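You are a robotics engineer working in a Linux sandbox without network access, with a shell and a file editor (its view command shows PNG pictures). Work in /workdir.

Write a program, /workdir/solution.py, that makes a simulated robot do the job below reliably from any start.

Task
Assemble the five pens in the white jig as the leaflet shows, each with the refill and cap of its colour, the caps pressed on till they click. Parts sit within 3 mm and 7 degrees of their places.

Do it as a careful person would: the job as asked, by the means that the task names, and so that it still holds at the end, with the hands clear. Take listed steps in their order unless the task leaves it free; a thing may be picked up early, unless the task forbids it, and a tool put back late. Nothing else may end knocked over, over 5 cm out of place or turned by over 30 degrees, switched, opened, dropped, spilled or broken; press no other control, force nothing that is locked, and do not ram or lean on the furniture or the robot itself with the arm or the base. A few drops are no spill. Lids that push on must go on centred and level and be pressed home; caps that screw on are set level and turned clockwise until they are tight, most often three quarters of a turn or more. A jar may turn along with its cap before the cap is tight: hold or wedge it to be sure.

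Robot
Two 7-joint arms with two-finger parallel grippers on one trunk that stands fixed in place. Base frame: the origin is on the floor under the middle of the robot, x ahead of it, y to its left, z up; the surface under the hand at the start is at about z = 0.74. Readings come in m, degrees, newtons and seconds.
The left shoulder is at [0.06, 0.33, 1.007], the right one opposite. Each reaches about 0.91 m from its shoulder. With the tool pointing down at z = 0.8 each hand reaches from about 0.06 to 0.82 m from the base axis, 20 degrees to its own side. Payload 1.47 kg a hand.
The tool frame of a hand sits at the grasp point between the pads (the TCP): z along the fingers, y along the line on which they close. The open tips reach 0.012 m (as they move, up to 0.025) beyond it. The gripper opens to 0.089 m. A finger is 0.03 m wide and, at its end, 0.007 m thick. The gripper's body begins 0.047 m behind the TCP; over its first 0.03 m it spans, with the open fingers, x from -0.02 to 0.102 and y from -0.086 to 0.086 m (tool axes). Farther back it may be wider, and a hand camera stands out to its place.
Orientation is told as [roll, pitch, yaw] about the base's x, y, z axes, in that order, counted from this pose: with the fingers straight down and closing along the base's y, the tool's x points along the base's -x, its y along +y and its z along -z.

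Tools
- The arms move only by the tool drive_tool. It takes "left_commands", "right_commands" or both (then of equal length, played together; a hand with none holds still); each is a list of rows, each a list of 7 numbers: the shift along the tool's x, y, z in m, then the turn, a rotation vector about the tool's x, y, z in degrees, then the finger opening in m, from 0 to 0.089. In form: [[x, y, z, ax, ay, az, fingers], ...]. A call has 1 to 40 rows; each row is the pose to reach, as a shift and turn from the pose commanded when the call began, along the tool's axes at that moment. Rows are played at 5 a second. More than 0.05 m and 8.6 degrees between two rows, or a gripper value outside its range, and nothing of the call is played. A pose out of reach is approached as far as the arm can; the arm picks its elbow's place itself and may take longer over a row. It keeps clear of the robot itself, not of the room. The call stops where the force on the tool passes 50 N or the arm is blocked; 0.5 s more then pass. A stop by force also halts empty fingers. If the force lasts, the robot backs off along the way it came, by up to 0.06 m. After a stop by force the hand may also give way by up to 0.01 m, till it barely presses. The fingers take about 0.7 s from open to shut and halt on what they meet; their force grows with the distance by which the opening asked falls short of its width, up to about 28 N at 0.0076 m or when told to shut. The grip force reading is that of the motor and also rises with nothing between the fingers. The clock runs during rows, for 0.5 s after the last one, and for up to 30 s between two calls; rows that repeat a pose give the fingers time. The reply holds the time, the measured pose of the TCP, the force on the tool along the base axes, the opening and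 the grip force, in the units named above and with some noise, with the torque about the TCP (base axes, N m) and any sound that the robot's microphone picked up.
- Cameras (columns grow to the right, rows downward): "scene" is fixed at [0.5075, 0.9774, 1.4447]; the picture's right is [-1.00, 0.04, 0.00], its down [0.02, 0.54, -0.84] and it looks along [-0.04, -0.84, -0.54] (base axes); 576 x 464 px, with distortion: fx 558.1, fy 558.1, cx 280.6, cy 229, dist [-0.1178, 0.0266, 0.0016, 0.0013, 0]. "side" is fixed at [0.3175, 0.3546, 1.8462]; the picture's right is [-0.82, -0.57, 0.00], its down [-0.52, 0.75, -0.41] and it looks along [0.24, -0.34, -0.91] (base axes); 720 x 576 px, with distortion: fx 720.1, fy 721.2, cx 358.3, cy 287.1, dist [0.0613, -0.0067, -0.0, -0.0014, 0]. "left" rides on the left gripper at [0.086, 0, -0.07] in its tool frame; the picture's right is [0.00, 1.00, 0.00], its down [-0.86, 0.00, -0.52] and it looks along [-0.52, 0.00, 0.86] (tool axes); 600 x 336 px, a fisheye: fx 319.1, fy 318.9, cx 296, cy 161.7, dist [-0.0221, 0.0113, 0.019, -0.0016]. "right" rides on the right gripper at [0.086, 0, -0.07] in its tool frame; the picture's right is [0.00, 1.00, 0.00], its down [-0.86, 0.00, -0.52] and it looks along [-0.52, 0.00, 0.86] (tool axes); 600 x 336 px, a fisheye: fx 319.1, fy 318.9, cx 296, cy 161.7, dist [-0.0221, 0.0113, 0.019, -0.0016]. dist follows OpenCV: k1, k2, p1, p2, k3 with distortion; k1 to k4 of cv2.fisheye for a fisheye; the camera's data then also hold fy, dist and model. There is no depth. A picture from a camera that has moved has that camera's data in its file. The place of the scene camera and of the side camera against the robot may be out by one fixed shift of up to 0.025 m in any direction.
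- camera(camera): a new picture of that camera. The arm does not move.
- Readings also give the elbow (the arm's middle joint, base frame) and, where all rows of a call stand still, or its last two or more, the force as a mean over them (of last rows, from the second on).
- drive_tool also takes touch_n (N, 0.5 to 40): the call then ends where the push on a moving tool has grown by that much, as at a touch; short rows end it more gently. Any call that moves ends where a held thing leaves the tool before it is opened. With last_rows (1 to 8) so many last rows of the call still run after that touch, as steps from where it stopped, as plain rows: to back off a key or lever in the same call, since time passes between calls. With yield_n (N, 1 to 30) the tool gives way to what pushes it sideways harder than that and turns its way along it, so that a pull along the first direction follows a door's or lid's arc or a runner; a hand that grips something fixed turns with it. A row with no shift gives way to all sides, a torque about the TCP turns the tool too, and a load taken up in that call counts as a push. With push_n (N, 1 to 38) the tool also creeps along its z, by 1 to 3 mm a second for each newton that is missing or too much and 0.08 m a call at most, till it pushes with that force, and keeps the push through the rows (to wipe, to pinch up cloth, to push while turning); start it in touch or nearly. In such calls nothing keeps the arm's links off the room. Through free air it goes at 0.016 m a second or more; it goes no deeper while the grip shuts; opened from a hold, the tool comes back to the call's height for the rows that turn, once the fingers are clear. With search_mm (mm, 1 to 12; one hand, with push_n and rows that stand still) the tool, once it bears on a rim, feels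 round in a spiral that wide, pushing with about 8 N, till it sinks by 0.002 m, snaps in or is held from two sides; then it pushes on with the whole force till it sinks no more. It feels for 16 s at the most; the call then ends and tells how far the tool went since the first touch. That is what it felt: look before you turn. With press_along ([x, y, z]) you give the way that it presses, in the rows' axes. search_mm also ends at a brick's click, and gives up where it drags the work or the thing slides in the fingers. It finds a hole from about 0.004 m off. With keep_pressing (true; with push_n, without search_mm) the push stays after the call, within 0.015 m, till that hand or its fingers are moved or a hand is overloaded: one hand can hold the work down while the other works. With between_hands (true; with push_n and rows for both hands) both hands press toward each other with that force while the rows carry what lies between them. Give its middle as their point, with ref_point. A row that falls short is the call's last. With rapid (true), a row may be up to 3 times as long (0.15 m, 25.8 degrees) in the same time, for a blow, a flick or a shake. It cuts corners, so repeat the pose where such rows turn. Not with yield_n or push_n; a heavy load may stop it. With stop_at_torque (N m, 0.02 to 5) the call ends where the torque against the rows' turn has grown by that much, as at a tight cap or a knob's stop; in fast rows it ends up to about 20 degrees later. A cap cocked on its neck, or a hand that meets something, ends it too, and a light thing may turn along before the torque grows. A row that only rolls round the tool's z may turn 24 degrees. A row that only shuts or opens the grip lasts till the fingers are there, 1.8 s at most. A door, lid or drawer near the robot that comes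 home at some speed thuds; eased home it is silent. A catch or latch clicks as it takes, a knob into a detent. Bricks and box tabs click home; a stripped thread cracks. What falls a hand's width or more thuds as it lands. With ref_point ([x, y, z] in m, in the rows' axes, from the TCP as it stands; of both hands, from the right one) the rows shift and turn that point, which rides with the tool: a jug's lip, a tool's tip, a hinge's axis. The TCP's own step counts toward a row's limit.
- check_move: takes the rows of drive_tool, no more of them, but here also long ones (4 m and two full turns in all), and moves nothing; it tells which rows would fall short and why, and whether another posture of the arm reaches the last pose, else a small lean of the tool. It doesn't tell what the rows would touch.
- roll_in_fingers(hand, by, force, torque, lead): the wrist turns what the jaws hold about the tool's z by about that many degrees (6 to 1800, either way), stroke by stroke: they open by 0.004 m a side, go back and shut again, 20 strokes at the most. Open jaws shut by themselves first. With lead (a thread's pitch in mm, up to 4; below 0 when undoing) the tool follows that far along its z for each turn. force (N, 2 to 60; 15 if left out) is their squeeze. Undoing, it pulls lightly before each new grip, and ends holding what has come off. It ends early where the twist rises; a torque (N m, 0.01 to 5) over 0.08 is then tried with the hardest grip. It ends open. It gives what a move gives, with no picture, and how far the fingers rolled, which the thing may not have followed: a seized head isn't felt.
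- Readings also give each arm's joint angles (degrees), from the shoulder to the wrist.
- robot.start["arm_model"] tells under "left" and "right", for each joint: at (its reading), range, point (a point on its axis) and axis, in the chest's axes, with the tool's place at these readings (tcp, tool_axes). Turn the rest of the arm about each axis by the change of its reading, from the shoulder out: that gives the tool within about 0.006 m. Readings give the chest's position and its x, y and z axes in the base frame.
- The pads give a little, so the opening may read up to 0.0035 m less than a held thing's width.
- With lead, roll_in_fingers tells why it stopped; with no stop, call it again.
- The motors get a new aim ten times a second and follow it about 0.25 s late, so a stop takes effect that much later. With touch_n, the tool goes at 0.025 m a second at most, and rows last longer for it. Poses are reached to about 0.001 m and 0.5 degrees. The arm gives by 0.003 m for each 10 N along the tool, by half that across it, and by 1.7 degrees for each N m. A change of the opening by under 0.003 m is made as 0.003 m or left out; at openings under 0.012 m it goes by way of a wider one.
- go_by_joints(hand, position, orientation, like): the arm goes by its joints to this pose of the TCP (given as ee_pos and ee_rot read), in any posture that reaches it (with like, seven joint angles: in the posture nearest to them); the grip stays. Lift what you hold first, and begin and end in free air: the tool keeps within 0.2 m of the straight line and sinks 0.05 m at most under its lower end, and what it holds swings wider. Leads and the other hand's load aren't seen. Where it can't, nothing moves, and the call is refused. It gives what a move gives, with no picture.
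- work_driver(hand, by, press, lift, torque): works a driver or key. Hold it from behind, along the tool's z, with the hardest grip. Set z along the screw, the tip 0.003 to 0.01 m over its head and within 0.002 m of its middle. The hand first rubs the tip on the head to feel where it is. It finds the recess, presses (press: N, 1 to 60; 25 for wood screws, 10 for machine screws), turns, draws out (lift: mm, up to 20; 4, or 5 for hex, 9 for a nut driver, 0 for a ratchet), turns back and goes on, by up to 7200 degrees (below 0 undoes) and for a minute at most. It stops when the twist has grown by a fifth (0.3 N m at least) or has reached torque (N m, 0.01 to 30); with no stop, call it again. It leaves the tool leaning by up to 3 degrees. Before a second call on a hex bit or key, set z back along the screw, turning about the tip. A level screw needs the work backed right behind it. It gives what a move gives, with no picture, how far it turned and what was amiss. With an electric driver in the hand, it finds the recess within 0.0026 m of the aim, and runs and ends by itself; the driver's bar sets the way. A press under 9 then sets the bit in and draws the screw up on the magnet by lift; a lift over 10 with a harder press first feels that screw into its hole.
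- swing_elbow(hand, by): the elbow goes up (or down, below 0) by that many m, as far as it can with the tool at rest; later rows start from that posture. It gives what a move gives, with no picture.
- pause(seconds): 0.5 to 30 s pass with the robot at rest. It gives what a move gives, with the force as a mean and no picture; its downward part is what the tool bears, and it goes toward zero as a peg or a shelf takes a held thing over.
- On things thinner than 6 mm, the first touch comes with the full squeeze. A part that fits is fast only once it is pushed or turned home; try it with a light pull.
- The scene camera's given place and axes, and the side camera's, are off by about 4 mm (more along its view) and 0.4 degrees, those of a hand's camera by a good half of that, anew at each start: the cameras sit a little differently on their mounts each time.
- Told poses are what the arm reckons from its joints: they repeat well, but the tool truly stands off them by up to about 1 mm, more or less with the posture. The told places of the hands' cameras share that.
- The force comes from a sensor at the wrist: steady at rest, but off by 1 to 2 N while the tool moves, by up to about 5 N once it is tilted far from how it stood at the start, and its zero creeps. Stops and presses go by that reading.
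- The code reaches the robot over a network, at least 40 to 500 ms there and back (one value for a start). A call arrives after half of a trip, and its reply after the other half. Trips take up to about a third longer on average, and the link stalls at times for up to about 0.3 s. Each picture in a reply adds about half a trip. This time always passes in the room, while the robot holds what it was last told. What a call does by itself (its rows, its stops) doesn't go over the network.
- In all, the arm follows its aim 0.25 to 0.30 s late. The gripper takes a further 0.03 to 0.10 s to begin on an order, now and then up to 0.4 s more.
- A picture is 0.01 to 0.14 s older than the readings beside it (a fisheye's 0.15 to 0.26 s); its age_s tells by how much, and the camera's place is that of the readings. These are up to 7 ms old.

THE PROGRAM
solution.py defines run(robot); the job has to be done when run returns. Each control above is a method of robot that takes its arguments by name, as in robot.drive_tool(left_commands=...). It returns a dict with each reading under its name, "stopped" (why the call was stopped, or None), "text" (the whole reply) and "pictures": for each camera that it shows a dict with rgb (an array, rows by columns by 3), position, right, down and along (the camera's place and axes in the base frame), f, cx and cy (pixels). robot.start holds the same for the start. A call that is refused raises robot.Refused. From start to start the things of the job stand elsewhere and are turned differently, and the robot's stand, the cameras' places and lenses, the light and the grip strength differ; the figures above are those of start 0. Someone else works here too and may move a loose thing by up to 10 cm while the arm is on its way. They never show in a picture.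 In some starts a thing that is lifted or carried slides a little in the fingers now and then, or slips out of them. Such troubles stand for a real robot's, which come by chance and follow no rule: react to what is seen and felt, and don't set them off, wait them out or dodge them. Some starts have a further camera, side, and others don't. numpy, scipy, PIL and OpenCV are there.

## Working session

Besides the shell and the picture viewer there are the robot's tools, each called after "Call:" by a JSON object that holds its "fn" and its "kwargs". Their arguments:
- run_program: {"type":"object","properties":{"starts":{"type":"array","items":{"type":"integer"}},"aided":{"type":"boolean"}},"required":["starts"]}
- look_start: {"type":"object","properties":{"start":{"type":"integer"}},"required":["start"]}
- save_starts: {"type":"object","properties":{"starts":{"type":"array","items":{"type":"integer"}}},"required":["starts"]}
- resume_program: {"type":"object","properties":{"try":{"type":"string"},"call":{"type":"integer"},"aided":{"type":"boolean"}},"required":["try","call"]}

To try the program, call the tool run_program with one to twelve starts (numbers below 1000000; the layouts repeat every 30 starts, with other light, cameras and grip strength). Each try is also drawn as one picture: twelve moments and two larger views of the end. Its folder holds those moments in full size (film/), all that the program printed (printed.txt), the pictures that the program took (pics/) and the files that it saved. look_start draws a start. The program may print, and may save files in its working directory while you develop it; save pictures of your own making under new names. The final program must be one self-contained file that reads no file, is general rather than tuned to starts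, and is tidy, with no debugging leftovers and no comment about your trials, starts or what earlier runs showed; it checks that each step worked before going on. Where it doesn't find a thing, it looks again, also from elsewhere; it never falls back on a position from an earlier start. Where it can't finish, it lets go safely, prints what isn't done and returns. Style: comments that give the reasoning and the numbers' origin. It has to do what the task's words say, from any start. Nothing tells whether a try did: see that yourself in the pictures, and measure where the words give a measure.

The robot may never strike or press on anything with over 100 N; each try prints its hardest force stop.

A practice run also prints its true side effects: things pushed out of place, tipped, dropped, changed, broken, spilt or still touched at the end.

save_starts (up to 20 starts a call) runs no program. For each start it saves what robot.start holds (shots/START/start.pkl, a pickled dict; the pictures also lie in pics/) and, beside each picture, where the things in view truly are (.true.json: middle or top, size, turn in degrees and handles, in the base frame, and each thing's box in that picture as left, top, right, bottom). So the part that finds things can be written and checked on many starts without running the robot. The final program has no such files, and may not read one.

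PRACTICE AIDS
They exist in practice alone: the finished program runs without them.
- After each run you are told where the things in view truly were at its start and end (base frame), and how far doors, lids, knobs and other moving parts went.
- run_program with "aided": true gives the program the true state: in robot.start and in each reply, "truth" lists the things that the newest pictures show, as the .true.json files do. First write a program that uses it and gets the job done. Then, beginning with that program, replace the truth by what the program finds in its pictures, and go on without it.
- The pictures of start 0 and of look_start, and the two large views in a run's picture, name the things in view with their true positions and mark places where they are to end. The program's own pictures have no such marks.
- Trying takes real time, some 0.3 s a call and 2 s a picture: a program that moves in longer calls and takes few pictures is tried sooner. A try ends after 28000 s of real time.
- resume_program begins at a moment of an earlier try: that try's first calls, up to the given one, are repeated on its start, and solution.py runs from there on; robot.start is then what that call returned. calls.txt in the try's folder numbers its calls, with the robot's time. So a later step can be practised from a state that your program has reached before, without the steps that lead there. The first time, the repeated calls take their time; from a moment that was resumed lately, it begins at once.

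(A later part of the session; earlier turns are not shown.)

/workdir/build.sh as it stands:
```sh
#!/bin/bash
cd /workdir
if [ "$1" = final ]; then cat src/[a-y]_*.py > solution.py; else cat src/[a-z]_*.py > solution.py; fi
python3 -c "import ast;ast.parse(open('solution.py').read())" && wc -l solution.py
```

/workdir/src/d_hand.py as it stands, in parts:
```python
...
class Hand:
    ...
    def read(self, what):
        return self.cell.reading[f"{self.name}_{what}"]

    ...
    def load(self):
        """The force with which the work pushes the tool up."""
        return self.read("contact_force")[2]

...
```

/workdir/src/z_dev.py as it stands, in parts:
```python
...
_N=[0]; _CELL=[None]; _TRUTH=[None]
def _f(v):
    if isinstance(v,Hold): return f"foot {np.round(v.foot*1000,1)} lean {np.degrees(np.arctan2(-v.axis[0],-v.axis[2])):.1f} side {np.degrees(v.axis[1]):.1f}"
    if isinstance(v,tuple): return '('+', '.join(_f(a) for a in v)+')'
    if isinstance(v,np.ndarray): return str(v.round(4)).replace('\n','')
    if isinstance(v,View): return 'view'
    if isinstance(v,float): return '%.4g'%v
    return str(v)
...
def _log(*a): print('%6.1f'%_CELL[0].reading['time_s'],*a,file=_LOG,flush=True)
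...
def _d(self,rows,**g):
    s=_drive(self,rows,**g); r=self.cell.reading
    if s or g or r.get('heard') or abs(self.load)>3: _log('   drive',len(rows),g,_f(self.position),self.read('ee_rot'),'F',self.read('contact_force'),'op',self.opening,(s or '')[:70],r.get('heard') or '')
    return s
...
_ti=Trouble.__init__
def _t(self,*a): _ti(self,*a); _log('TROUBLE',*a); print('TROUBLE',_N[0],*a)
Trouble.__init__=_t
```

```bash
cd /workdir; tail -n 75 runs/014_start0/log.txt | cut -c1-220; echo; tail -n 25 runs/014_start1/log.txt | cut -c1-220; echo; cat runs/014_start7/log.txt; cat runs/014_start7/calls.txt | cut -c1-300
```

```text
 403.9 pick the ring of pen 1 -> (foot [-0.6 -0.  19.3] lean 2.6 side -0.0, -40) 
 409.8    look 61 [0.6354 0.0611 0.906 ] [0.0, -2.5, -39.7]
 409.8    locate the ring of pen 1 1.00 dfoot [ 0.1 -0.2 -0.1] dtop [ 0.1 -0.3 -0.1] tilt 0.5 true-est [0.4 0.1 0.3] tilt 1
 409.8 sight_held the ring of pen 1 -> foot [-0.8 -0.1 19.4] lean 3.0 side 0.0 
 409.8    locate the barrel of pen 1 0.95 dfoot [0.2 0.1 0. ] dtop [ 0.6  0.  -0. ] tilt 0.2 true-est [0.7 0.4 0. ] tilt 0
 409.8    locate the refill of pen 1 1.00 dfoot [-0.  0.  0.] dtop [ 0.   0.5 -0. ] tilt 0.3 true-est [1.6 0.2 0. ] tilt 0
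 419.6    drive 23 {'touch_n': 4} [0.6363 0.0614 0.8351] [-0.1, -3.0, -39.8] F [0.5, -0.1, 0.9] op 0.0165 stopped in row 22 (right hand): the force on the tool changed by as mu 
 419.6 set_down the ring of pen 1 -> ([0.6369 0.0595 0.79  ], foot [-0.8 -0.1 19.4] lean 3.0 side 0.0) 
 423.9    look 62 [0.6352 0.0614 0.9017] [0.0, -3.0, -39.8]
 423.9    locate the barrel of pen 1 0.68 dfoot [0.4 0.4 0. ] dtop [ 0.6  0.6 -0. ] tilt 0.2 true-est [ 0.7 -0.3  0. ] tilt 0
 423.9    locate the refill of pen 1 1.00 dfoot [0.1 0.1 0. ] dtop [-1.  -0.5 -0. ] tilt 0.5 true-est [ 1.1 -0.2  0. ] tilt 1
 423.9    locate the ring of pen 1 1.00 dfoot [ 0.1 -0.6  0. ] dtop [-0.6 -0.1 -0. ] tilt 6.3 true-est [ 0.9 -0.   0. ] tilt 0
 423.9 assemble the ring of pen 1 -> None 
 423.9 plan the ring of pen 2 -> (0, -60, -50) 
 428.3    look 63 [ 0.547  -0.2025  0.8112] [0.0, 0.0, -60.1]
 428.3 follow -> True [ 0.5869 -0.2289 -1.3202]
 428.3    locate the ring of pen 2 0.97 dfoot [-0.   0.1  0. ] dtop [-0.1  0.2 -0. ] tilt 0.6 true-est [ 0.5 -0.2  0. ] tilt 0
 435.3    drive 8 {'touch_n': 4} [ 0.5468 -0.2023  0.7828] [-0.1, 0.1, -59.7] F [0.4, 0.0, 0.2] op 0.0273  
 435.3    look 64 [ 0.5468 -0.2023  0.7828] [-0.1, 0.1, -59.7]
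 435.3 follow -> True [ 0.5872 -0.2289 -1.3534]
 435.3    locate the ring of pen 2 0.93 dfoot [-0.   0.2  0. ] dtop [-0.1  0.2 -0. ] tilt 0.6 true-est [ 0.2 -0.2  0. ] tilt 0
 437.1 pick the ring of pen 2 -> (foot [-0.2  0.  19. ] lean -0.7 side -0.0, -50) 
 442.5    look 65 [0.6369 0.0202 0.9065] [0.2, 0.7, -50.0]
 442.5    locate the ring of pen 2 1.00 dfoot [-0.1 -0.3 -1.2] dtop [-0.1 -0.3 -1.2] tilt 0.3 true-est [0.2 0.1 0.7] tilt 1
 442.5 sight_held the ring of pen 2 -> foot [-0.4 -0.3 20.2] lean -0.5 side 0.0 
 442.5    locate the barrel of pen 2 0.95 dfoot [ 0.1 -0.2  0. ] dtop [ 0.5  0.6 -0. ] tilt 0.6 true-est [ 1.1 -0.3  0. ] tilt 0
 442.5    locate the refill of pen 2 0.94 dfoot [0.1 0.1 0. ] dtop [ 0.7 -0.1 -0. ] tilt 0.7 true-est [ 0.6 -0.5  0. ] tilt 1
 452.3    drive 23 {'touch_n': 4} [0.6374 0.0209 0.8347] [0.5, 0.4, -49.6] F [0.4, 0.0, 0.7] op 0.0168  
 452.3 set_down the ring of pen 2 -> ([0.6366 0.0202 0.79  ], foot [-0.4 -0.3 20.2] lean -0.5 side 0.0) 
 456.7    look 66 [0.6363 0.0211 0.9025] [-0.2, 0.4, -50.1]
 456.7    locate the barrel of pen 2 0.74 dfoot [0.1 0.1 0. ] dtop [ 0.1  0.9 -0. ] tilt 0.5 true-est [ 0.8 -0.3  0. ] tilt 0
 456.7    locate the refill of pen 2 0.96 dfoot [0.1 0.1 0. ] dtop [-0.5  0.2 -0. ] tilt 0.6 true-est [ 1.  -0.7  0. ] tilt 0
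 456.7    locate the ring of pen 2 0.92 dfoot [ 0.1 -0.3  0. ] dtop [-0.2  0.2 -0. ] tilt 4.9 true-est [ 0.8 -0.6  0. ] tilt 0
 456.7 assemble the ring of pen 2 -> None 
 456.7 plan the ring of pen 3 -> (0, -60, -50) 
 460.9    look 67 [ 0.5876 -0.2034  0.8123] [-0.1, -0.1, -60.1]
 460.9 follow -> True [ 0.5867 -0.2294 -1.2139]
 460.9    locate the ring of pen 3 1.00 dfoot [-0.   0.1  0. ] dtop [ 0.   0.1 -0. ] tilt 0.8 true-est [ 0.7 -0.7  0. ] tilt 0
 467.9    drive 8 {'touch_n': 4} [ 0.587  -0.2033  0.7828] [-0.1, -0.1, -59.7] F [0.4, -0.1, 0.0] op 0.0264  
 467.9    look 68 [ 0.587  -0.2033  0.7828] [-0.1, -0.1, -59.7]
 467.9 follow -> True [ 0.5867 -0.2296 -1.2485]
 467.9    locate the ring of pen 3 1.00 dfoot [-0.   0.2  0. ] dtop [-0.   0.2 -0. ] tilt 0.1 true-est [ 0.7 -0.6  0. ] tilt 0
 469.6 pick the ring of pen 3 -> (foot [-0.2  0.  18.9] lean 0.0 side -0.0, -50) 
 474.9    look 69 [ 0.6374 -0.0196  0.9055] [0.1, 0.0, -50.1]
 474.9    locate the ring of pen 3 1.00 dfoot [-0.1 -0.3  0.7] dtop [-0.  -0.3  0.7] tilt 0.3 true-est [0.5 0.  0.7] tilt 2
 474.9 sight_held the ring of pen 3 -> foot [-0.4 -0.2 18.2] lean 0.3 side 0.0 
 474.9    locate the barrel of pen 3 0.85 dfoot [ 0.  -0.2  0. ] dtop [ 0.3  0.1 -0. ] tilt 0.2 true-est [1.  0.2 0. ] tilt 0
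 474.9    locate the refill of pen 3 0.96 dfoot [0. 0. 0.] dtop [-0.3 -0.6 -0. ] tilt 0.2 true-est [1.1 0.4 0. ] tilt 1
 484.7    drive 23 {'touch_n': 4} [ 0.6367 -0.0194  0.8341] [0.1, -0.1, -49.6] F [0.2, -0.2, 2.6] op 0.0168  
 484.7 set_down the ring of pen 3 -> ([ 0.6369 -0.0201  0.79  ], foot [-0.4 -0.2 18.2] lean 0.3 side 0.0) 
 486.0    drive 3 {} [ 0.6371 -0.02    0.834 ] [-0.1, -0.5, -50.1] F [0.2, 0.1, 3.3] op 0.0168  
 489.1    look 70 [ 0.637  -0.0196  0.9024] [-0.1, -0.5, -50.1]
 489.1    locate the barrel of pen 3 0.70 dfoot [-0.3 -0.3  0. ] dtop [-0.1  0.2 -0. ] tilt 0.4 true-est [1.3 0.2 0. ] tilt 0
 489.1    locate the refill of pen 3 0.94 dfoot [0.2 0.2 0. ] dtop [-0.7 -0.  -0. ] tilt 0.5 true-est [ 0.5 -0.   0. ] tilt 1
 489.1    locate the ring of pen 3 0.97 dfoot [ 0.2 -0.2  0. ] dtop [-0.2  0.4 -0. ] tilt 5.4 true-est [ 1.2 -0.2  0. ] tilt 0
 489.1 assemble the ring of pen 3 -> None 
 489.1 plan the ring of pen 4 -> (0, -60, -50) 
 493.0    look 71 [ 0.6263 -0.2047  0.8115] [-0.2, 0.1, -59.8]
 493.0 follow -> True [ 0.5866 -0.2299 -1.1788]
 493.0    locate the ring of pen 4 0.95 dfoot [-0.   0.1  0. ] dtop [-0.   0.2 -0. ] tilt 1.1 true-est [ 0.9 -0.5  0. ] tilt 0
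 500.0    drive 8 {'touch_n': 4} [ 0.6277 -0.2043  0.7824] [-0.2, 0.1, -59.8] F [0.7, 0.0, 0.1] op 0.0264  
 500.0    look 72 [ 0.6277 -0.2043  0.7824] [-0.2, 0.1, -59.8]
 500.0 follow -> True [ 0.5865 -0.2297 -1.1879]
 500.0    locate the ring of pen 4 0.97 dfoot [-0.1  0.2  0. ] dtop [ 0.   0.2 -0. ] tilt 0.6 true-est [ 1.  -0.7  0. ] tilt 0
 502.0 pick the ring of pen 4 -> (foot [ 0.3 -0.  18.3] lean 0.1 side 0.0, -50) 
 506.8    look 73 [ 0.6372 -0.0599  0.9057] [0.1, 0.0, -49.9]
 506.8    locate the ring of pen 4 1.00 dfoot [ 0.2 -0.1 -0.4] dtop [ 0.2 -0.2 -0.4] tilt 0.4 true-est [ 0.8 -0.2 -0. ] tilt 0
 506.8 sight_held the ring of pen 4 -> foot [ 0.1  0.  18.7] lean 0.4 side -0.0 
 506.8    locate the barrel of pen 4 0.81 dfoot [0.2 0.1 0. ] dtop [ 0.3  0.7 -0. ] tilt 0.4 true-est [ 0.8 -0.5  0. ] tilt 0
 506.8    locate the refill of pen 4 0.88 dfoot [-0.1 -0.   0. ] dtop [-0.1  1.1 -0. ] tilt 1.1 true-est [ 0.8 -0.2  0. ] tilt 1
 516.5    drive 23 {'touch_n': 4} [ 0.638  -0.0595  0.8345] [-0.1, -0.4, -49.9] F [0.7, -0.3, 0.6] op 0.0168 stopped in row 23 (right hand): the force on the tool changed by as mu 
 516.5 set_down the ring of pen 4 -> ([ 0.6369 -0.0598  0.79  ], foot [ 0.1  0.  18.7] lean 0.4 side -0.0) 
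 520.9    look 74 [ 0.6371 -0.06    0.9016] [-0.1, -0.4, -49.9]
 520.9    locate the barrel of pen 4 0.43 dfoot [0. 0. 0.] dtop [0. 0. 0.] tilt 0.0 true-est [ 1.1 -0.2  0. ] tilt 0
 520.9 TROUBLE the barrel of pen 4 is not seen in the jig

 268.5    drive 11 {'touch_n': 4} [0.5961 0.2365 0.8427] [0.0, -0.2, -30.0] F [-0.4, -0.1, 0.1] op 0.0158  
 268.5    look 40 [0.5961 0.2365 0.8427] [0.0, -0.2, -30.0]
 268.5 follow -> True [0.5937 0.2636 2.5492]
 268.5    locate the refill of pen 3 0.98 dfoot [0.2 0.3 0. ] dtop [ 1.2 -1.3 -0. ] tilt 1.1 true-est [0.4 0.9 0. ] tilt 2
 270.0 pick the refill of pen 3 -> (foot [ 2.   0.  96.8] lean 1.2 side -0.0, -40) 
 275.4    look 41 [0.637  0.079  0.9538] [-0.3, -1.1, -40.0]
 275.4    locate the refill of pen 3 1.00 dfoot [ 0.1 -0.  -0.2] dtop [-0.  -0.1 -0.2] tilt 0.2 true-est [1.1 1.2 0.2] tilt 1
 275.4 sight_held the refill of pen 3 -> foot [ 1.8  0.1 97. ] lean 1.1 side -0.1 
 275.4    locate the barrel of pen 3 0.97 dfoot [ 0.3 -0.1  0. ] dtop [ 0.1  0.  -0. ] tilt 0.2 true-est [0.9 1.2 0. ] tilt 0
 286.4    drive 30 {'touch_n': 4} [0.6371 0.0789 0.8605] [0.1, -1.2, -40.0] F [-0.7, -0.1, 2.8] op 0.0056  
 286.4 set_down the refill of pen 3 -> ([0.637  0.0788 0.79  ], foot [ 1.8  0.1 97. ] lean 1.1 side -0.1) 
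 289.2    look 42 [0.6367 0.0788 0.9023] [0.1, -1.2, -40.0]
 289.2    locate the barrel of pen 3 0.97 dfoot [ 0.1 -0.1  0. ] dtop [-0.1  0.3 -0. ] tilt 0.3 true-est [1.3 1.2 0. ] tilt 0
 289.2    locate the refill of pen 3 1.00 dfoot [-0. -0.  0.] dtop [ 0.6 -0.5  0. ] tilt 0.2 true-est [1.1 1.4 0. ] tilt 1
 289.2 assemble the refill of pen 3 -> None 
 289.2 plan the refill of pen 5 -> (0, -25, -50) 
 292.1    look 43 [0.6349 0.2397 0.8838] [-0.2, 0.4, -24.9]
 292.1 follow -> True [0.594  0.2633 2.3994]
 292.1    locate the refill of pen 5 1.00 dfoot [0.1 0.2 0. ] dtop [ 1.2 -1.3 -0. ] tilt 1.1 true-est [0.3 1.5 0. ] tilt 2
 296.7    drive 11 {'touch_n': 4} [0.6363 0.238  0.843 ] [0.2, 0.2, -24.9] F [-0.1, 0.2, -0.3] op 0.0158  
 296.7    look 44 [0.6363 0.238  0.843 ] [0.2, 0.2, -24.9]
 296.7 follow -> True [0.5938 0.2632 2.3811]
 296.7    locate the refill of pen 5 1.00 dfoot [0.1 0.3 0. ] dtop [ 1.1 -1.1 -0. ] tilt 1.0 true-est [0.6 1.6 0. ] tilt 2
 298.3 pick the refill of pen 5 -> (foot [ 1.3 -0.  97.1] lean 0.7 side -0.0, -50) 
 305.4 TROUBLE the left hand did not reach [ 0.638 -0.001  0.954]: None

   5.5    look 1 [0.5304 0.0405 1.0202] [-0.1, 0.0, -41.5]
   8.9 TROUBLE the left hand did not reach [ 0.604 -0.089  0.92 ]: None
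1 2.0 s drive_tool
2 5.5 s drive_tool
3 5.6 s camera
4 7.4 s drive_tool
5 8.1 s drive_tool
6 8.9 s drive_tool
```

View /workdir/runs/014_start0/film.png

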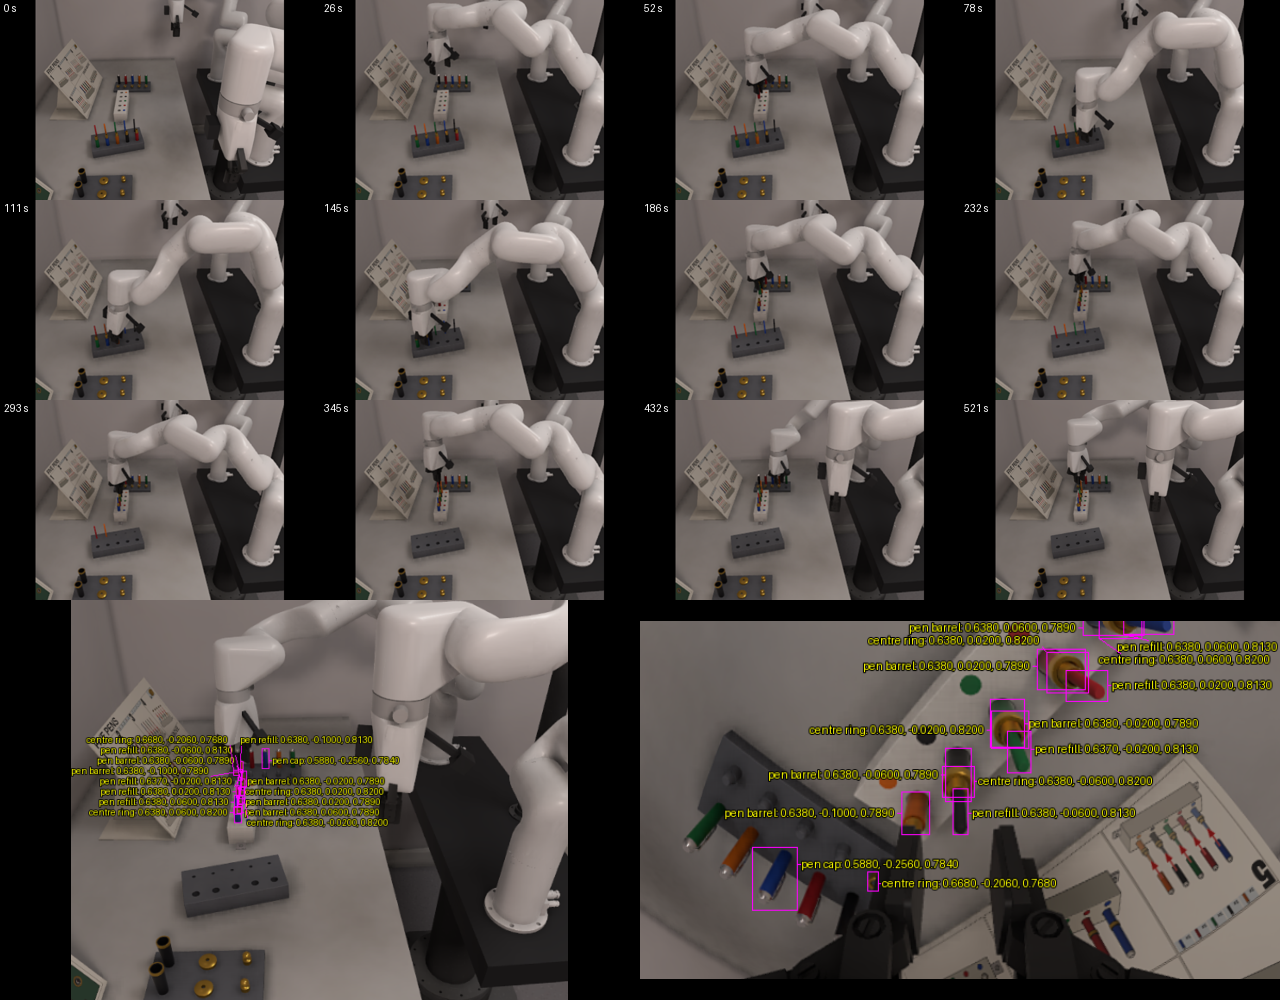

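```bash
cd /workdir && cat geo3.py | head -60; cat reach.py | head -80; tail -n 8 runs/014_start1/calls.txt; ls runs/014_start7 runs/014_start7/film
```

```text
from geo1 import *
from lib0 import rot
mL=np.load('tmp/mL.npy'); mR=np.load('tmp/mR.npy')
def plane(c,p,R,ax,u0,u1,z0,z1,res,step=0.01):
    U,Z=np.meshgrid(np.arange(u0,u1,res),np.arange(z0,z1,res))
    P=p+U[...,None]*R[:,ax]+Z[...,None]*R[:,2]
    uv=c.proj(P).astype(np.float32); o=cv2.remap(c.rgb,uv[...,0],uv[...,1],cv2.INTER_CUBIC)
    o=np.clip((o/255.)**0.7*330,0,255).astype(np.uint8)
    for z in np.arange(np.ceil(z0/step)*step,z1,step):
        r=int(round((z-z0)/res)); cv2.line(o,(0,r),(10,r),(255,255,0)); o[r,::8]=(255,255,0); cv2.putText(o,'%.0f'%(z*1000),(12,r+4),0,0.35,(255,255,0))
    for y in np.arange(np.ceil(u0/step)*step,u1,step):
        r=int(round((y-u0)/res)); cv2.line(o,(r,0),(r,12),(255,255,0)); cv2.putText(o,'%.0f'%(y*1000),(r-10,24),0,0.35,(255,255,0))
    return o
if __name__=='__main__':
    F='runs/010_start0/'
    ims=[]
    for f,ax in (('s0',0),('s4',1)):
        c,r=load(F+f+'.pkl'); c=corr(c,mL); r=r['r']
        ims.append(plane(c,np.array(r['right_ee_pos']),rot(r['right_ee_rot']),ax,-0.09,0.11,-0.16,0.08,0.00025))
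    cv2.imwrite('tmp/a.png',np.hstack(ims)[...,::-1])
    ims=[]
    c,r=load(F+'s1.pkl'); c=corr(c,mL); r=r['r']
    ims.append(plane(c,np.array(r['right_ee_pos']),rot(r['right_ee_rot']),0,-0.02,0.02,0.0,0.11,0.000125,0.005))
    c,r=load(F+'s4.pkl'); c=corr(c,mL); r=r['r']
    ims.append(plane(c,np.array(r['right_ee_pos']),rot(r['right_ee_rot']),1,-0.02,0.02,0.0,0.11,0.000125,0.005))
    F='runs/004_start0/'
    for f,z in (('b5',1.05),('b6',1.05),('r5',1.07),('r6',1.07)):
        c,r=load(F+f+'.pkl'); c=corr(c,mR)
        ims.append(plane(c,np.array([0.5,0.1,z]),rot([0,0,0]),0,-0.015,0.015,0.0,0.11,0.000125,0.005))
    cv2.imwrite('tmp/b.png',np.hstack(ims)[...,::-1])
from cam0 import *
import json,glob
def find_jig(c):
    res=0.002; x0,x1,y0,y1=0.35,0.85,-0.3,0.35
    o=c.ortho(0.79,x0,x1,y0,y1,res).astype(np.float32).min(2)
    s=cv2.GaussianBlur(o,(0,0),1.2); bg=cv2.morphologyEx(s,cv2.MORPH_CLOSE,cv2.getStructuringElement(cv2.MORPH_ELLIPSE,(11,11)))
    d=(bg-s)
    best=None
    T=[]
    for k in range(-2,3):
        for dx in (0,12):
            T.append(np.roll(d,(-dx,-k*20),(0,1)))
    T=np.sort(np.array(T),0); sc=T[:7].mean(0)
    i=np.unravel_index(sc.argmax(),sc.shape)
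    return sc.max(),x1-i[0]*res,y1-i[1]*res
out={}
for s in range(30):
    d=pickle.load(open(f'shots/{s}/start.pkl','rb'))
    r=[find_jig(Cam(d['pictures'][n])) for n in ('right','left')]
    b=max(r)
    th={}
    for f in glob.glob(f'shots/{s}/pics/*.true.json'):
        for t in json.load(open(f))['things']: th[(t['name'],tuple(t['centre']))]=t
    P=lambda n:np.array([k[1] for k in th if k[0]==n])[:,:2]
    H=np.array([[b[1],b[2]+0.04*k] for k in range(-2,3)])
    SL=np.array([.06,.33]);SR=np.array([.06,-.33]); D=lambda p,S:np.linalg.norm(p-S,axis=1)
    print(s,np.round(b,3),'L hole %.3f R hole %.3f  bar %.3f ref %.3f ring %.3f'%(D(H,SL).max(),D(H,SR).max(),D(P('pen barrel'),SL).max(),D(P('pen refill'),SL).max(),D(P('centre ring'),SR).max()))
    out[s]=b[1:]
pickle.dump(out,open('tmp/jigs.pkl','wb'))
180 293.9 s drive_tool
181 296.7 s drive_tool
182 296.9 s camera
183 298.3 s drive_tool
184 301.1 s drive_tool
185 303.4 s drive_tool
186 304.5 s drive_tool
187 305.4 s drive_tool
runs/014_start7:
calls.txt
film
film.png
log.txt
pics
printed.txt
solution.py
v001.pkl

runs/014_start7/film:
00_0s.png
01_0s.png
02_0s.png
03_6s.png
04_6s.png
05_6s.png
06_6s.png
07_6s.png
08_6s.png
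09_9s.png
10_9s.png
11_9s.png
```

View /workdir/runs/014_start7/film.png

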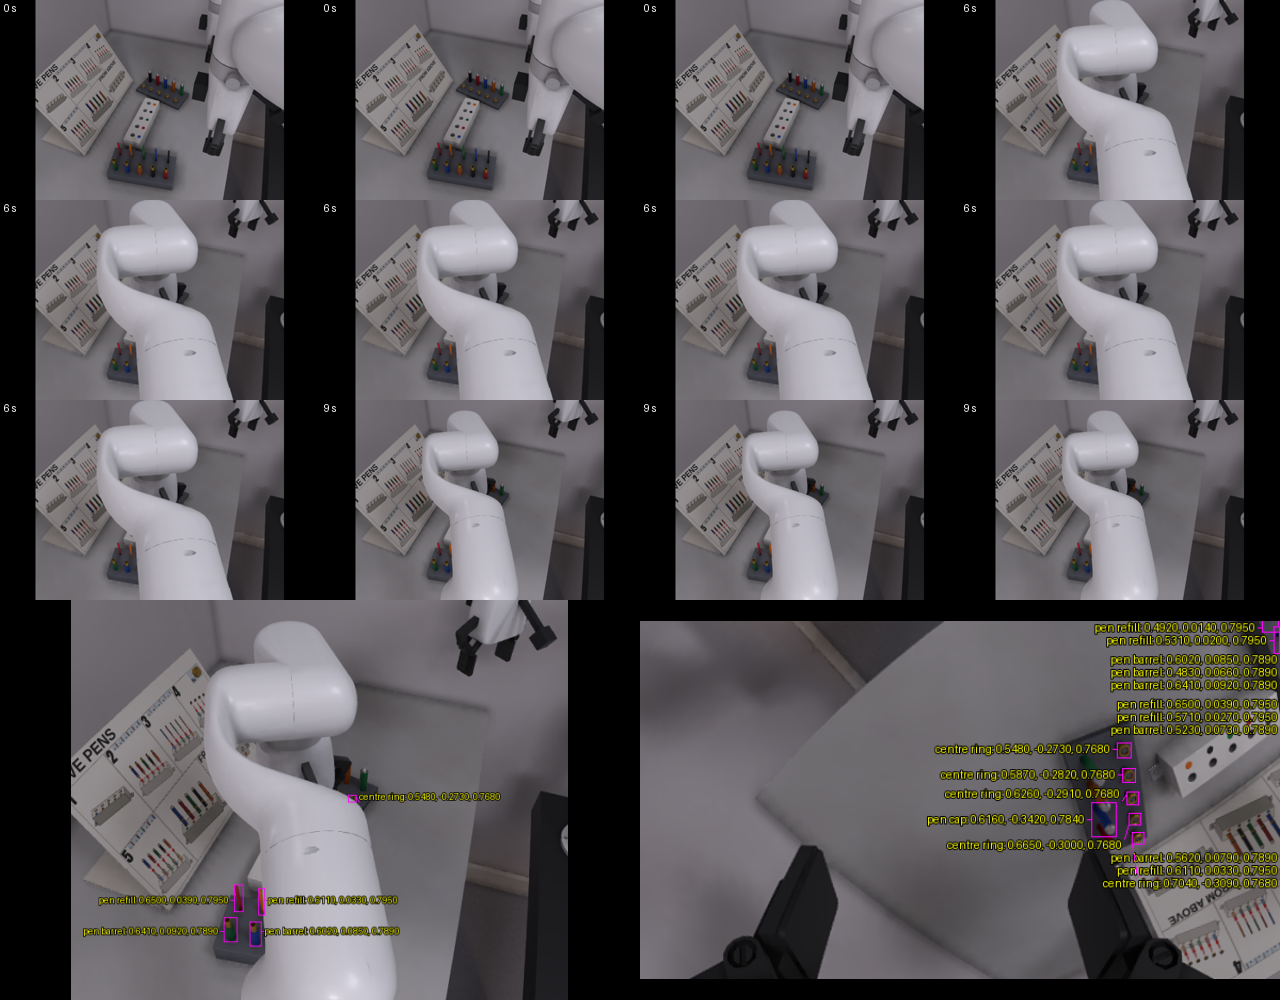

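View /workdir/runs/014_start1/film.png

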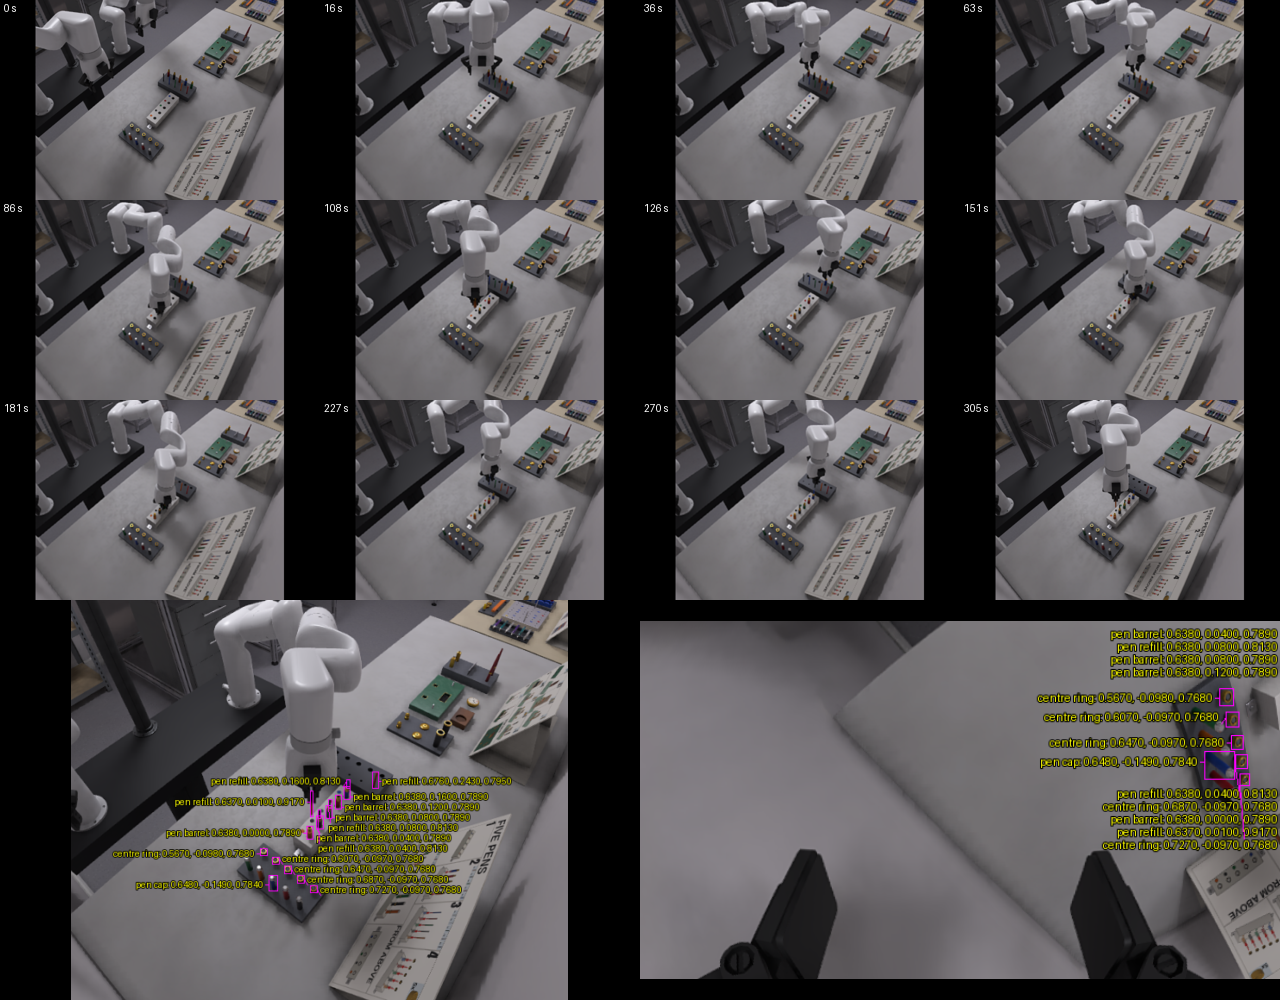

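```bash
cd /workdir && python3 - <<'E'
import pickle,numpy as np
for s in (0,1,7,2,3):
    d=pickle.load(open(f'shots/{s}/start.pkl','rb'))
    print(s,d['chest position'],d['left_joint angles'],d['right_joint angles'],d['left_ee_pos'],d['right_ee_pos'])
d=pickle.load(open(f'shots/1/start.pkl','rb'))
import pprint; pprint.pprint(d['arm_model'],width=200)
E
python3 - <<'E'
s=open('/workdir/src/z_dev.py').read()
s=s.replace("""def _t(self,*a): _ti(self,*a); _log('TROUBLE',*a); print('TROUBLE',_N[0],*a)""","""def _t(self,*a): _ti(self,*a); _log('TROUBLE',*a); print('TROUBLE',_N[0],*a); _log(_CELL[0].reading['text'][:1500] if 'reach' in a[0] else '')""")
s=s.replace("""    if s or g or r.get('heard') or abs(self.load)>3: _log('   drive',len(rows),g,_f(self.position),self.read('ee_rot'),'F',self.read('contact_force'),'op',self.opening,(s or '')[:70],r.get('heard') or '')""",
"""    _log('   drive' if s or g or r.get('heard') or abs(self.load)>3 else '     .',len(rows),g,_f(self.position),self.read('ee_rot'),'F',self.read('contact_force'),'op',self.opening,'J',self.read('joint angles'),(s or '')[:70],r.get('heard') or '')""")
open('/workdir/src/z_dev.py','w').write(s)
E
./build.sh
```

```text
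0 [-0.0001, -0.0002, 1.0071] [-55.9, -15.4, 7.4, 118.9, 2.0, 76.5, 130.7] [64.9, -28.1, -25.5, 118.4, -11.7, 87.4, -137.4] [0.3312, 0.6245, 1.0514] [0.3606, -0.1527, 1.1009]
1 [0.0002, -0.0, 1.007] [81.8, -47.1, -44.9, 124.3, -31.3, 92.5, -134.0] [35.2, -6.4, -5.6, 113.1, -0.6, 73.3, -150.2] [0.3874, 0.2517, 1.0688] [0.449, -0.1116, 1.0329]
7 [0.0001, 0.0002, 1.0072] [49.3, -14.9, -10.4, 111.0, -2.7, 83.6, -140.5] [67.8, -32.6, -51.1, 126.5, -25.5, 76.8, -152.2] [0.3814, 0.0883, 1.0957] [0.4409, -0.2967, 1.0146]
2 [-0.0, -0.0, 1.0071] [60.2, -36.2, -32.7, 120.2, -18.6, 91.3, -147.7] [60.9, -23.2, -22.3, 119.4, -8.7, 82.3, -138.6] [0.3817, 0.2615, 1.1044] [0.3699, -0.1286, 1.0786]
3 [-0.0, 0.0001, 1.0071] [62.4, -29.0, -24.0, 119.5, -11.4, 87.4, -138.3] [54.8, -19.7, -16.6, 114.0, -5.6, 85.0, -140.4] [0.3576, 0.1598, 1.1002] [0.3741, -0.1164, 1.0997]
{'left': {'at': [81.79, -47.08, -44.87, 124.27, -31.33, 92.54, -134.02],
          'axis': [[0.0, 0.0, -1.0], [0.9898, 0.1428, 0.0], [0.1046, -0.7248, -0.681], [0.6329, 0.5767, -0.5166], [-0.6928, 0.7197, -0.0455], [0.7203, 0.6937, 0.0033], [-0.0032, -0.0014, 1.0]],
          'point': [[0.06, 0.33, 0.0], [0.06, 0.33, 0.0], [0.0294, 0.5424, 0.1995], [0.0696, 0.5226, 0.2268], [0.3337, 0.3061, 0.3086], [0.3337, 0.3061, 0.3086], [0.3867, 0.2515, 0.2117]],
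          'range': [[-175.0, 175.0], [-116.0, 118.0], [-175.0, 175.0], [-3.0, 181.0], [-175.0, 175.0], [-95.0, 178.0], [-175.0, 175.0]],
          'slides': [False, False, False, False, False, False, False],
          'tcp': [0.3872, 0.2517, 0.0619],
          'tool_axes': [[-1.0, 0.0018, -0.0032], [0.0018, 1.0, 0.0014], [0.0032, 0.0014, -1.0]]},
 'right': {'at': [35.23, -6.38, -5.63, 113.08, -0.65, 73.26, -150.18],
           'axis': [[0.0, 0.0, 1.0], [-0.5769, 0.8168, 0.0], [-0.0908, -0.0641, 0.9938], [-0.4946, 0.8691, 0.0109], [0.8308, 0.4764, -0.2878], [-0.4974, 0.8675, 0.0001], [0.0001, 0.0001, -1.0]],
           'point': [[0.06, -0.33, 0.0], [0.06, -0.33, 0.0], [0.0334, -0.3488, 0.2912], [0.0788, -0.323, 0.297], [0.3831, -0.1495, 0.2726], [0.3831, -0.1495, 0.2726], [0.449, -0.1117, 0.1756]],
           'range': [[-175.0, 175.0], [-116.0, 118.0], [-175.0, 175.0], [-3.0, 181.0], [-175.0, 175.0], [-95.0, 178.0], [-175.0, 175.0]],
           'slides': [False, False, False, False, False, False, False],
           'tcp': [0.4491, -0.1117, 0.0258],
           'tool_axes': [[-1.0, -0.0001, -0.0001], [-0.0001, 1.0, 0.0002], [0.0001, 0.0001, -1.0]]}}
1083 solution.py
```

Call:
{"fn": "run_program", "kwargs": {"starts": [7], "aided": true}}

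```text
start 7: the program ran to its end; ended at 9 s after 6 calls; force stops 0; side effects: none; picture: runs/015_start7/film.png
truly, at the start (base frame, m): pen barrel middle [0.602, 0.085, 0.789], turned -81.0 degrees; pen refill middle [0.531, 0.02, 0.795], turned -81.0 degrees; centre ring middle [0.548, -0.273, 0.768], turned -103.0 degrees; pen barrel middle [0.483, 0.066, 0.789], turned -81.0 degrees; pen refill middle [0.65, 0.039, 0.795], turned -81.0 degrees; centre ring middle [0.587, -0.282, 0.768], turned -103.0 degrees; pen barrel middle [0.641, 0.092, 0.789], turned -81.0 degrees; pen refill middle [0.571, 0.027, 0.795], turned -81.0 degrees; centre ring middle [0.626, -0.291, 0.768], turned -103.0 degrees; pen barrel middle [0.523, 0.073, 0.789], turned -81.0 degrees; pen refill middle [0.492, 0.014, 0.795], turned -81.0 degrees; centre ring middle [0.665, -0.3, 0.768], turned -103.0 degrees; pen barrel middle [0.562, 0.079, 0.789], turned -81.0 degrees; pen refill middle [0.611, 0.033, 0.795], turned -81.0 degrees; centre ring middle [0.704, -0.309, 0.768], turned -103.0 degrees; pen cap middle [0.616, -0.342, 0.784], turned -103.0 degrees
truly, at the end (base frame, m): pen barrel middle [0.602, 0.085, 0.789], turned -81.0 degrees; pen refill middle [0.531, 0.02, 0.795], turned -81.0 degrees; centre ring middle [0.548, -0.273, 0.768], turned -103.0 degrees; pen barrel middle [0.483, 0.066, 0.789], turned -81.0 degrees; pen refill middle [0.65, 0.039, 0.795], turned -81.0 degrees; centre ring middle [0.587, -0.282, 0.768], turned -103.0 degrees; pen barrel middle [0.641, 0.092, 0.789], turned -81.0 degrees; pen refill middle [0.571, 0.027, 0.795], turned -81.0 degrees; centre ring middle [0.626, -0.291, 0.768], turned -103.0 degrees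; pen barrel middle [0.523, 0.073, 0.789], turned -81.0 degrees; pen refill middle [0.492, 0.014, 0.795], turned -81.0 degrees; centre ring middle [0.665, -0.3, 0.768], turned -103.0 degrees; pen barrel middle [0.562, 0.079, 0.789], turned -81.0 degrees; pen refill middle [0.611, 0.033, 0.795], turned -81.0 degrees; centre ring middle [0.704, -0.309, 0.768], turned -103.0 degrees; pen cap middle [0.616, -0.342, 0.784], turned -103.0 degrees
TROUBLE 1 the left hand did not reach [ 0.604 -0.088  0.92 ]: None
Not finished: the left hand did not reach [ 0.604 -0.088  0.92 ]: None
```

```bash
cd /workdir && cat runs/015_start7/log.txt; python3 - <<'E'
import pickle,numpy as np
for s in range(30):
    d=pickle.load(open(f'shots/{s}/start.pkl','rb'))
    print(s,d['left_joint angles'],d['left_ee_pos'],d['left_ee_rot'],np.round(d['arm_model']['left']['axis'][0]),d['right_joint angles'],d['right_ee_pos'],np.round(d['arm_model']['right']['axis'][0]))
E
```

```text
   2.0      . 7 {} [ 0.359  -0.4001  1.0602] [0.1, -0.2, -38.2] F [0.0, 0.0, 0.1] op 0.0888 J [43.5, -47.2, -37.5, 130.5, -26.6, 89.9, -125.9]  
   5.5      . 8 {} [0.5305 0.04   1.0196] [0.1, 0.2, -41.5] F [-0.4, -0.3, 0.2] op 0.0888 J [155.0, -53.4, -85.8, 85.5, -53.7, 96.3, -157.6]  
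   5.5    look 1 [0.5305 0.04   1.0196] [0.1, 0.2, -41.5]
   7.5      . 7 {} [ 0.5758 -0.0389  0.9582] [0.1, -0.1, -44.2] F [-0.2, 0.0, 0.1] op 0.0888 J [175.5, -64.9, -92.4, 67.1, -66.0, 97.5, -160.5]  
   8.3      . 4 {} [ 0.5763 -0.0388  0.9585] [-0.1, -0.5, -44.3] F [-0.5, 0.0, 0.0] op 0.0888 J [174.9, -65.0, -92.1, 67.8, -66.0, 96.9, -160.5]  
   9.1      . 4 {} [ 0.5778 -0.0392  0.9574] [-0.1, -0.5, -44.2] F [-0.3, 0.1, 0.3] op 0.0888 J [175.2, -65.1, -92.3, 67.3, -66.1, 96.9, -160.6]  
   9.1 TROUBLE the left hand did not reach [ 0.604 -0.088  0.92 ]: None
   9.1 time_s: 9.1
left_ee_pos: [0.5778, -0.0392, 0.9574]
left_ee_rot: [-0.1, -0.5, -44.2]
left_contact_force: [-0.3, 0.1, 0.3]
left_moment: [-0.02, -0.05, 0.0]
left_opening: 0.0888
left_gripper_force: 0.1
left_joint angles: [175.2, -65.1, -92.3, 67.3, -66.1, 96.9, -160.6]
left_elbow: [0.3301, 0.2999, 1.128]
left hand out of reach, approached as far as the arm can: row 1 (row 1: joint 1 at its end (1 is at the shoulder); short by 0.034 m and 1.0 degrees)
right_ee_pos: [0.3597, -0.4001, 1.0601]
right_ee_rot: [0.1, -0.1, -38.1]
right_contact_force: [0.0, 0.0, 0.0]
right_moment: [-0.01, -0.02, 0.0]
right_opening: 0.0888
right_gripper_force: 0.0
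right_joint angles: [43.6, -47.1, -37.5, 130.4, -26.6, 89.9, -126.0]
right_elbow: [-0.0529, -0.482, 1.2372]
left joints allow a turn about the tool's z of: [10.0, -330.0]
chest position: [0.0001, 0.0002, 1.0072]
chest axes: [[1.0, 0.0, 0.0], [0.0, 1.0, 0.0], [0.0, 0.0, 1.0]]
0 [-55.9, -15.4, 7.4, 118.9, 2.0, 76.5, 130.7] [0.3312, 0.6245, 1.0514] [0.0, 0.0, -0.1] [ 0.  0. -1.] [64.9, -28.1, -25.5, 118.4, -11.7, 87.4, -137.4] [0.3606, -0.1527, 1.1009] [0. 0. 1.]
1 [81.8, -47.1, -44.9, 124.3, -31.3, 92.5, -134.0] [0.3874, 0.2517, 1.0688] [0.1, -0.2, -0.1] [ 0.  0. -1.] [35.2, -6.4, -5.6, 113.1, -0.6, 73.3, -150.2] [0.449, -0.1116, 1.0329] [0. 0. 1.]
2 [60.2, -36.2, -32.7, 120.2, -18.6, 91.3, -147.7] [0.3817, 0.2615, 1.1044] [0.0, 0.0, 0.0] [ 0.  0. -1.] [60.9, -23.2, -22.3, 119.4, -8.7, 82.3, -138.6] [0.3699, -0.1286, 1.0786] [0. 0. 1.]
3 [62.4, -29.0, -24.0, 119.5, -11.4, 87.4, -138.3] [0.3576, 0.1598, 1.1002] [0.0, 0.0, 0.1] [ 0.  0. -1.] [54.8, -19.7, -16.6, 114.0, -5.6, 85.0, -140.4] [0.3741, -0.1164, 1.0997] [0. 0. 1.]
4 [60.7, -24.7, -22.2, 116.4, -8.9, 86.5, -138.7] [0.3662, 0.1394, 1.1037] [-0.3, 0.0, 0.4] [ 0.  0. -1.] [79.6, -33.9, -47.0, 123.8, -24.4, 81.6, -138.3] [0.4127, -0.2096, 1.0436] [0. 0. 1.]
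5 [39.0, -17.3, -15.0, 122.8, -4.7, 74.0, -154.1] [0.4251, 0.1843, 1.0351] [0.1, -0.1, -0.1] [ 0.  0. -1.] [47.9, -18.6, -10.8, 116.4, -3.5, 81.9, -141.9] [0.3755, -0.1102, 1.0824] [0. 0. 1.]
6 [44.9, -11.7, -16.9, 112.6, -3.4, 78.6, -151.0] [0.4394, 0.1453, 1.0659] [0.0, 0.0, 0.0] [ 0.  0. -1.] [83.3, -20.0, -50.1, 117.7, -15.7, 76.0, -141.2] [0.4373, -0.1514, 1.0364] [0. 0. 1.]
7 [49.3, -14.9, -10.4, 111.0, -2.7, 83.6, -140.5] [0.3814, 0.0883, 1.0957] [0.0, 0.0, 0.0] [ 0.  0. -1.] [67.8, -32.6, -51.1, 126.5, -25.5, 76.8, -152.2] [0.4409, -0.2967, 1.0146] [0. 0. 1.]
8 [40.2, -11.2, -12.9, 116.8, -2.3, 74.2, -151.4] [0.4391, 0.1436, 1.0381] [-0.2, 0.2, 0.4] [ 0.  0. -1.] [76.5, -39.0, -42.6, 120.8, -25.2, 90.1, -139.1] [0.3963, -0.2391, 1.0826] [0. 0. 1.]
9 [36.0, -25.6, -15.9, 123.5, -6.8, 81.3, -157.2] [0.3996, 0.2334, 1.0709] [-0.1, 0.0, 0.1] [ 0.  0. -1.] [82.9, -22.5, -51.1, 123.3, -18.5, 72.2, -140.4] [0.4331, -0.1641, 1.009] [0. 0. 1.]
10 [61.4, -28.6, -23.6, 121.3, -11.1, 85.4, -138.6] [0.3589, 0.1573, 1.0884] [0.0, 0.1, 0.0] [ 0.  0. -1.] [59.0, -22.2, -20.4, 115.4, -7.6, 85.6, -139.4] [0.3702, -0.1275, 1.0999] [0. 0. 1.]
11 [63.8, -44.5, -35.1, 124.6, -23.8, 93.9, -144.5] [0.3641, 0.2859, 1.093] [0.0, 0.0, 0.1] [ 0.  0. -1.] [53.2, -17.4, -14.7, 114.0, -4.3, 82.7, -140.2] [0.3784, -0.1012, 1.089] [0. 0. 1.]
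12 [61.0, -23.2, -22.3, 118.6, -8.5, 82.9, -138.6] [0.3698, 0.1285, 1.0832] [-0.1, 0.0, 0.1] [ 0.  0. -1.] [72.3, -30.6, -55.4, 127.0, -25.9, 73.3, -151.0] [0.4514, -0.2846, 0.9959] [0. 0. 1.]
13 [-28.6, -16.0, -17.2, 121.0, -4.8, 74.4, 136.1] [0.3274, 0.6285, 1.0378] [0.0, 0.0, 0.0] [ 0.  0. -1.] [35.5, -6.4, -5.9, 114.4, -0.6, 71.9, -150.3] [0.4485, -0.112, 1.0248] [0. 0. 1.]
14 [-38.0, -16.0, -16.6, 118.2, -4.7, 77.2, 127.1] [0.2769, 0.6668, 1.0553] [0.0, 0.0, 0.1] [ 0.  0. -1.] [21.4, 0.7, 4.8, 108.0, -0.1, 71.2, -153.7] [0.4924, -0.1171, 1.0161] [0. 0. 1.]
15 [82.3, -18.3, -48.7, 114.0, -13.9, 78.7, -142.0] [0.439, 0.1464, 1.0559] [0.0, 0.0, 0.1] [ 0.  0. -1.] [76.1, -40.4, -41.1, 118.7, -25.3, 93.6, -139.3] [0.3901, -0.2487, 1.1005] [0. 0. 1.]
16 [87.2, -30.7, -63.3, 119.7, -27.8, 76.9, -145.4] [0.4713, 0.2509, 1.0135] [-0.1, 0.0, 0.2] [ 0.  0. -1.] [78.3, -35.9, -46.3, 125.3, -25.4, 82.2, -138.3] [0.4076, -0.2194, 1.0416] [0. 0. 1.]
17 [110.4, -49.2, -80.2, 97.9, -48.2, 92.1, -147.1] [0.5651, 0.3375, 1.0225] [-0.1, 0.0, 0.1] [ 0.  0. -1.] [83.4, -16.8, -51.9, 121.9, -14.1, 69.3, -142.1] [0.4407, -0.1431, 0.9993] [0. 0. 1.]
18 [78.0, -33.4, -45.5, 123.0, -23.6, 82.6, -139.1] [0.4109, 0.2119, 1.0507] [0.3, 0.0, 0.0] [ 0.  0. -1.] [43.6, -13.7, -5.2, 110.3, -1.2, 83.5, -141.4] [0.3824, -0.0819, 1.0943] [0. 0. 1.]
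19 [-27.8, 7.5, -14.0, 95.9, 1.8, 76.9, 137.8] [0.4503, 0.6674, 1.0417] [0.0, 0.0, 0.0] [ 0.  0. -1.] [85.9, -21.7, -50.7, 113.1, -16.8, 81.4, -140.1] [0.4361, -0.1537, 1.0673] [0. 0. 1.]
20 [-26.3, 8.2, -14.8, 86.6, 2.1, 85.5, 138.9] [0.4574, 0.6593, 1.0931] [0.0, 0.0, 0.0] [ 0.  0. -1.] [80.0, -18.6, -68.5, 117.2, -18.4, 70.7, -161.2] [0.5045, -0.2994, 1.0005] [0. 0. 1.]
21 [61.1, -23.4, -22.2, 117.5, -8.7, 84.3, -138.6] [0.369, 0.131, 1.0911] [0.0, 0.0, 0.1] [ 0.  0. -1.] [79.5, -33.6, -46.3, 122.1, -23.8, 83.1, -138.7] [0.4127, -0.2089, 1.0545] [0. 0. 1.]
22 [61.2, -32.3, -23.6, 121.5, -12.3, 88.7, -138.6] [0.3493, 0.1776, 1.101] [0.0, 0.1, 0.2] [ 0.  0. -1.] [82.5, -24.5, -49.3, 119.2, -18.8, 77.9, -140.1] [0.431, -0.1702, 1.0417] [0. 0. 1.]
23 [71.0, -21.6, -41.1, 121.2, -14.5, 75.9, -144.4] [0.4277, 0.1769, 1.0364] [0.0, 0.0, 0.1] [ 0.  0. -1.] [86.1, -22.6, -51.7, 116.8, -18.0, 78.1, -139.5] [0.4362, -0.1568, 1.0455] [0. 0. 1.]
24 [71.4, -40.7, -54.7, 129.9, -32.8, 78.6, -148.3] [0.4302, 0.3153, 0.9984] [-0.1, 0.0, 0.0] [ 0.  0. -1.] [82.8, -22.7, -50.4, 120.9, -18.0, 74.7, -140.4] [0.4334, -0.1634, 1.0245] [0. 0. 1.]
25 [37.0, -21.5, -14.7, 116.5, -5.4, 84.4, -156.2] [0.4108, 0.2128, 1.0949] [0.0, 0.0, 0.1] [ 0.  0. -1.] [58.0, -25.9, -20.5, 118.6, -8.8, 85.9, -140.0] [0.363, -0.1474, 1.0968] [0. 0. 1.]
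26 [38.6, -19.3, -15.6, 124.4, -5.3, 74.2, -154.6] [0.4193, 0.1957, 1.0347] [0.0, 0.0, 0.1] [ 0.  0. -1.] [-42.5, -36.9, -2.6, 140.2, -1.6, 76.7, 135.8] [0.2644, -0.5408, 1.0225] [0. 0. 1.]
27 [40.0, -12.9, -13.2, 113.0, -3.0, 79.6, -152.4] [0.4358, 0.1552, 1.0711] [0.0, 0.0, 0.0] [ 0.  0. -1.] [-45.6, -35.8, 3.2, 128.8, 1.9, 87.0, 137.0] [0.2818, -0.5223, 1.0877] [0. 0. 1.]
28 [40.2, -12.6, -13.4, 114.9, -3.0, 77.3, -152.2] [0.437, 0.1528, 1.0578] [0.0, 0.0, 0.1] [ 0.  0. -1.] [-53.4, -15.5, 8.1, 119.2, 2.2, 76.1, 133.9] [0.3475, -0.6089, 1.0496] [0. 0. 1.]
29 [-38.1, 7.6, -3.4, 100.9, 0.4, 71.5, 138.3] [0.4479, 0.6705, 1.0083] [0.0, 0.0, -0.1] [ 0.  0. -1.] [78.3, -35.6, -42.8, 115.4, -23.4, 92.1, -139.6] [0.4033, -0.2276, 1.1046] [0. 0. 1.]
```

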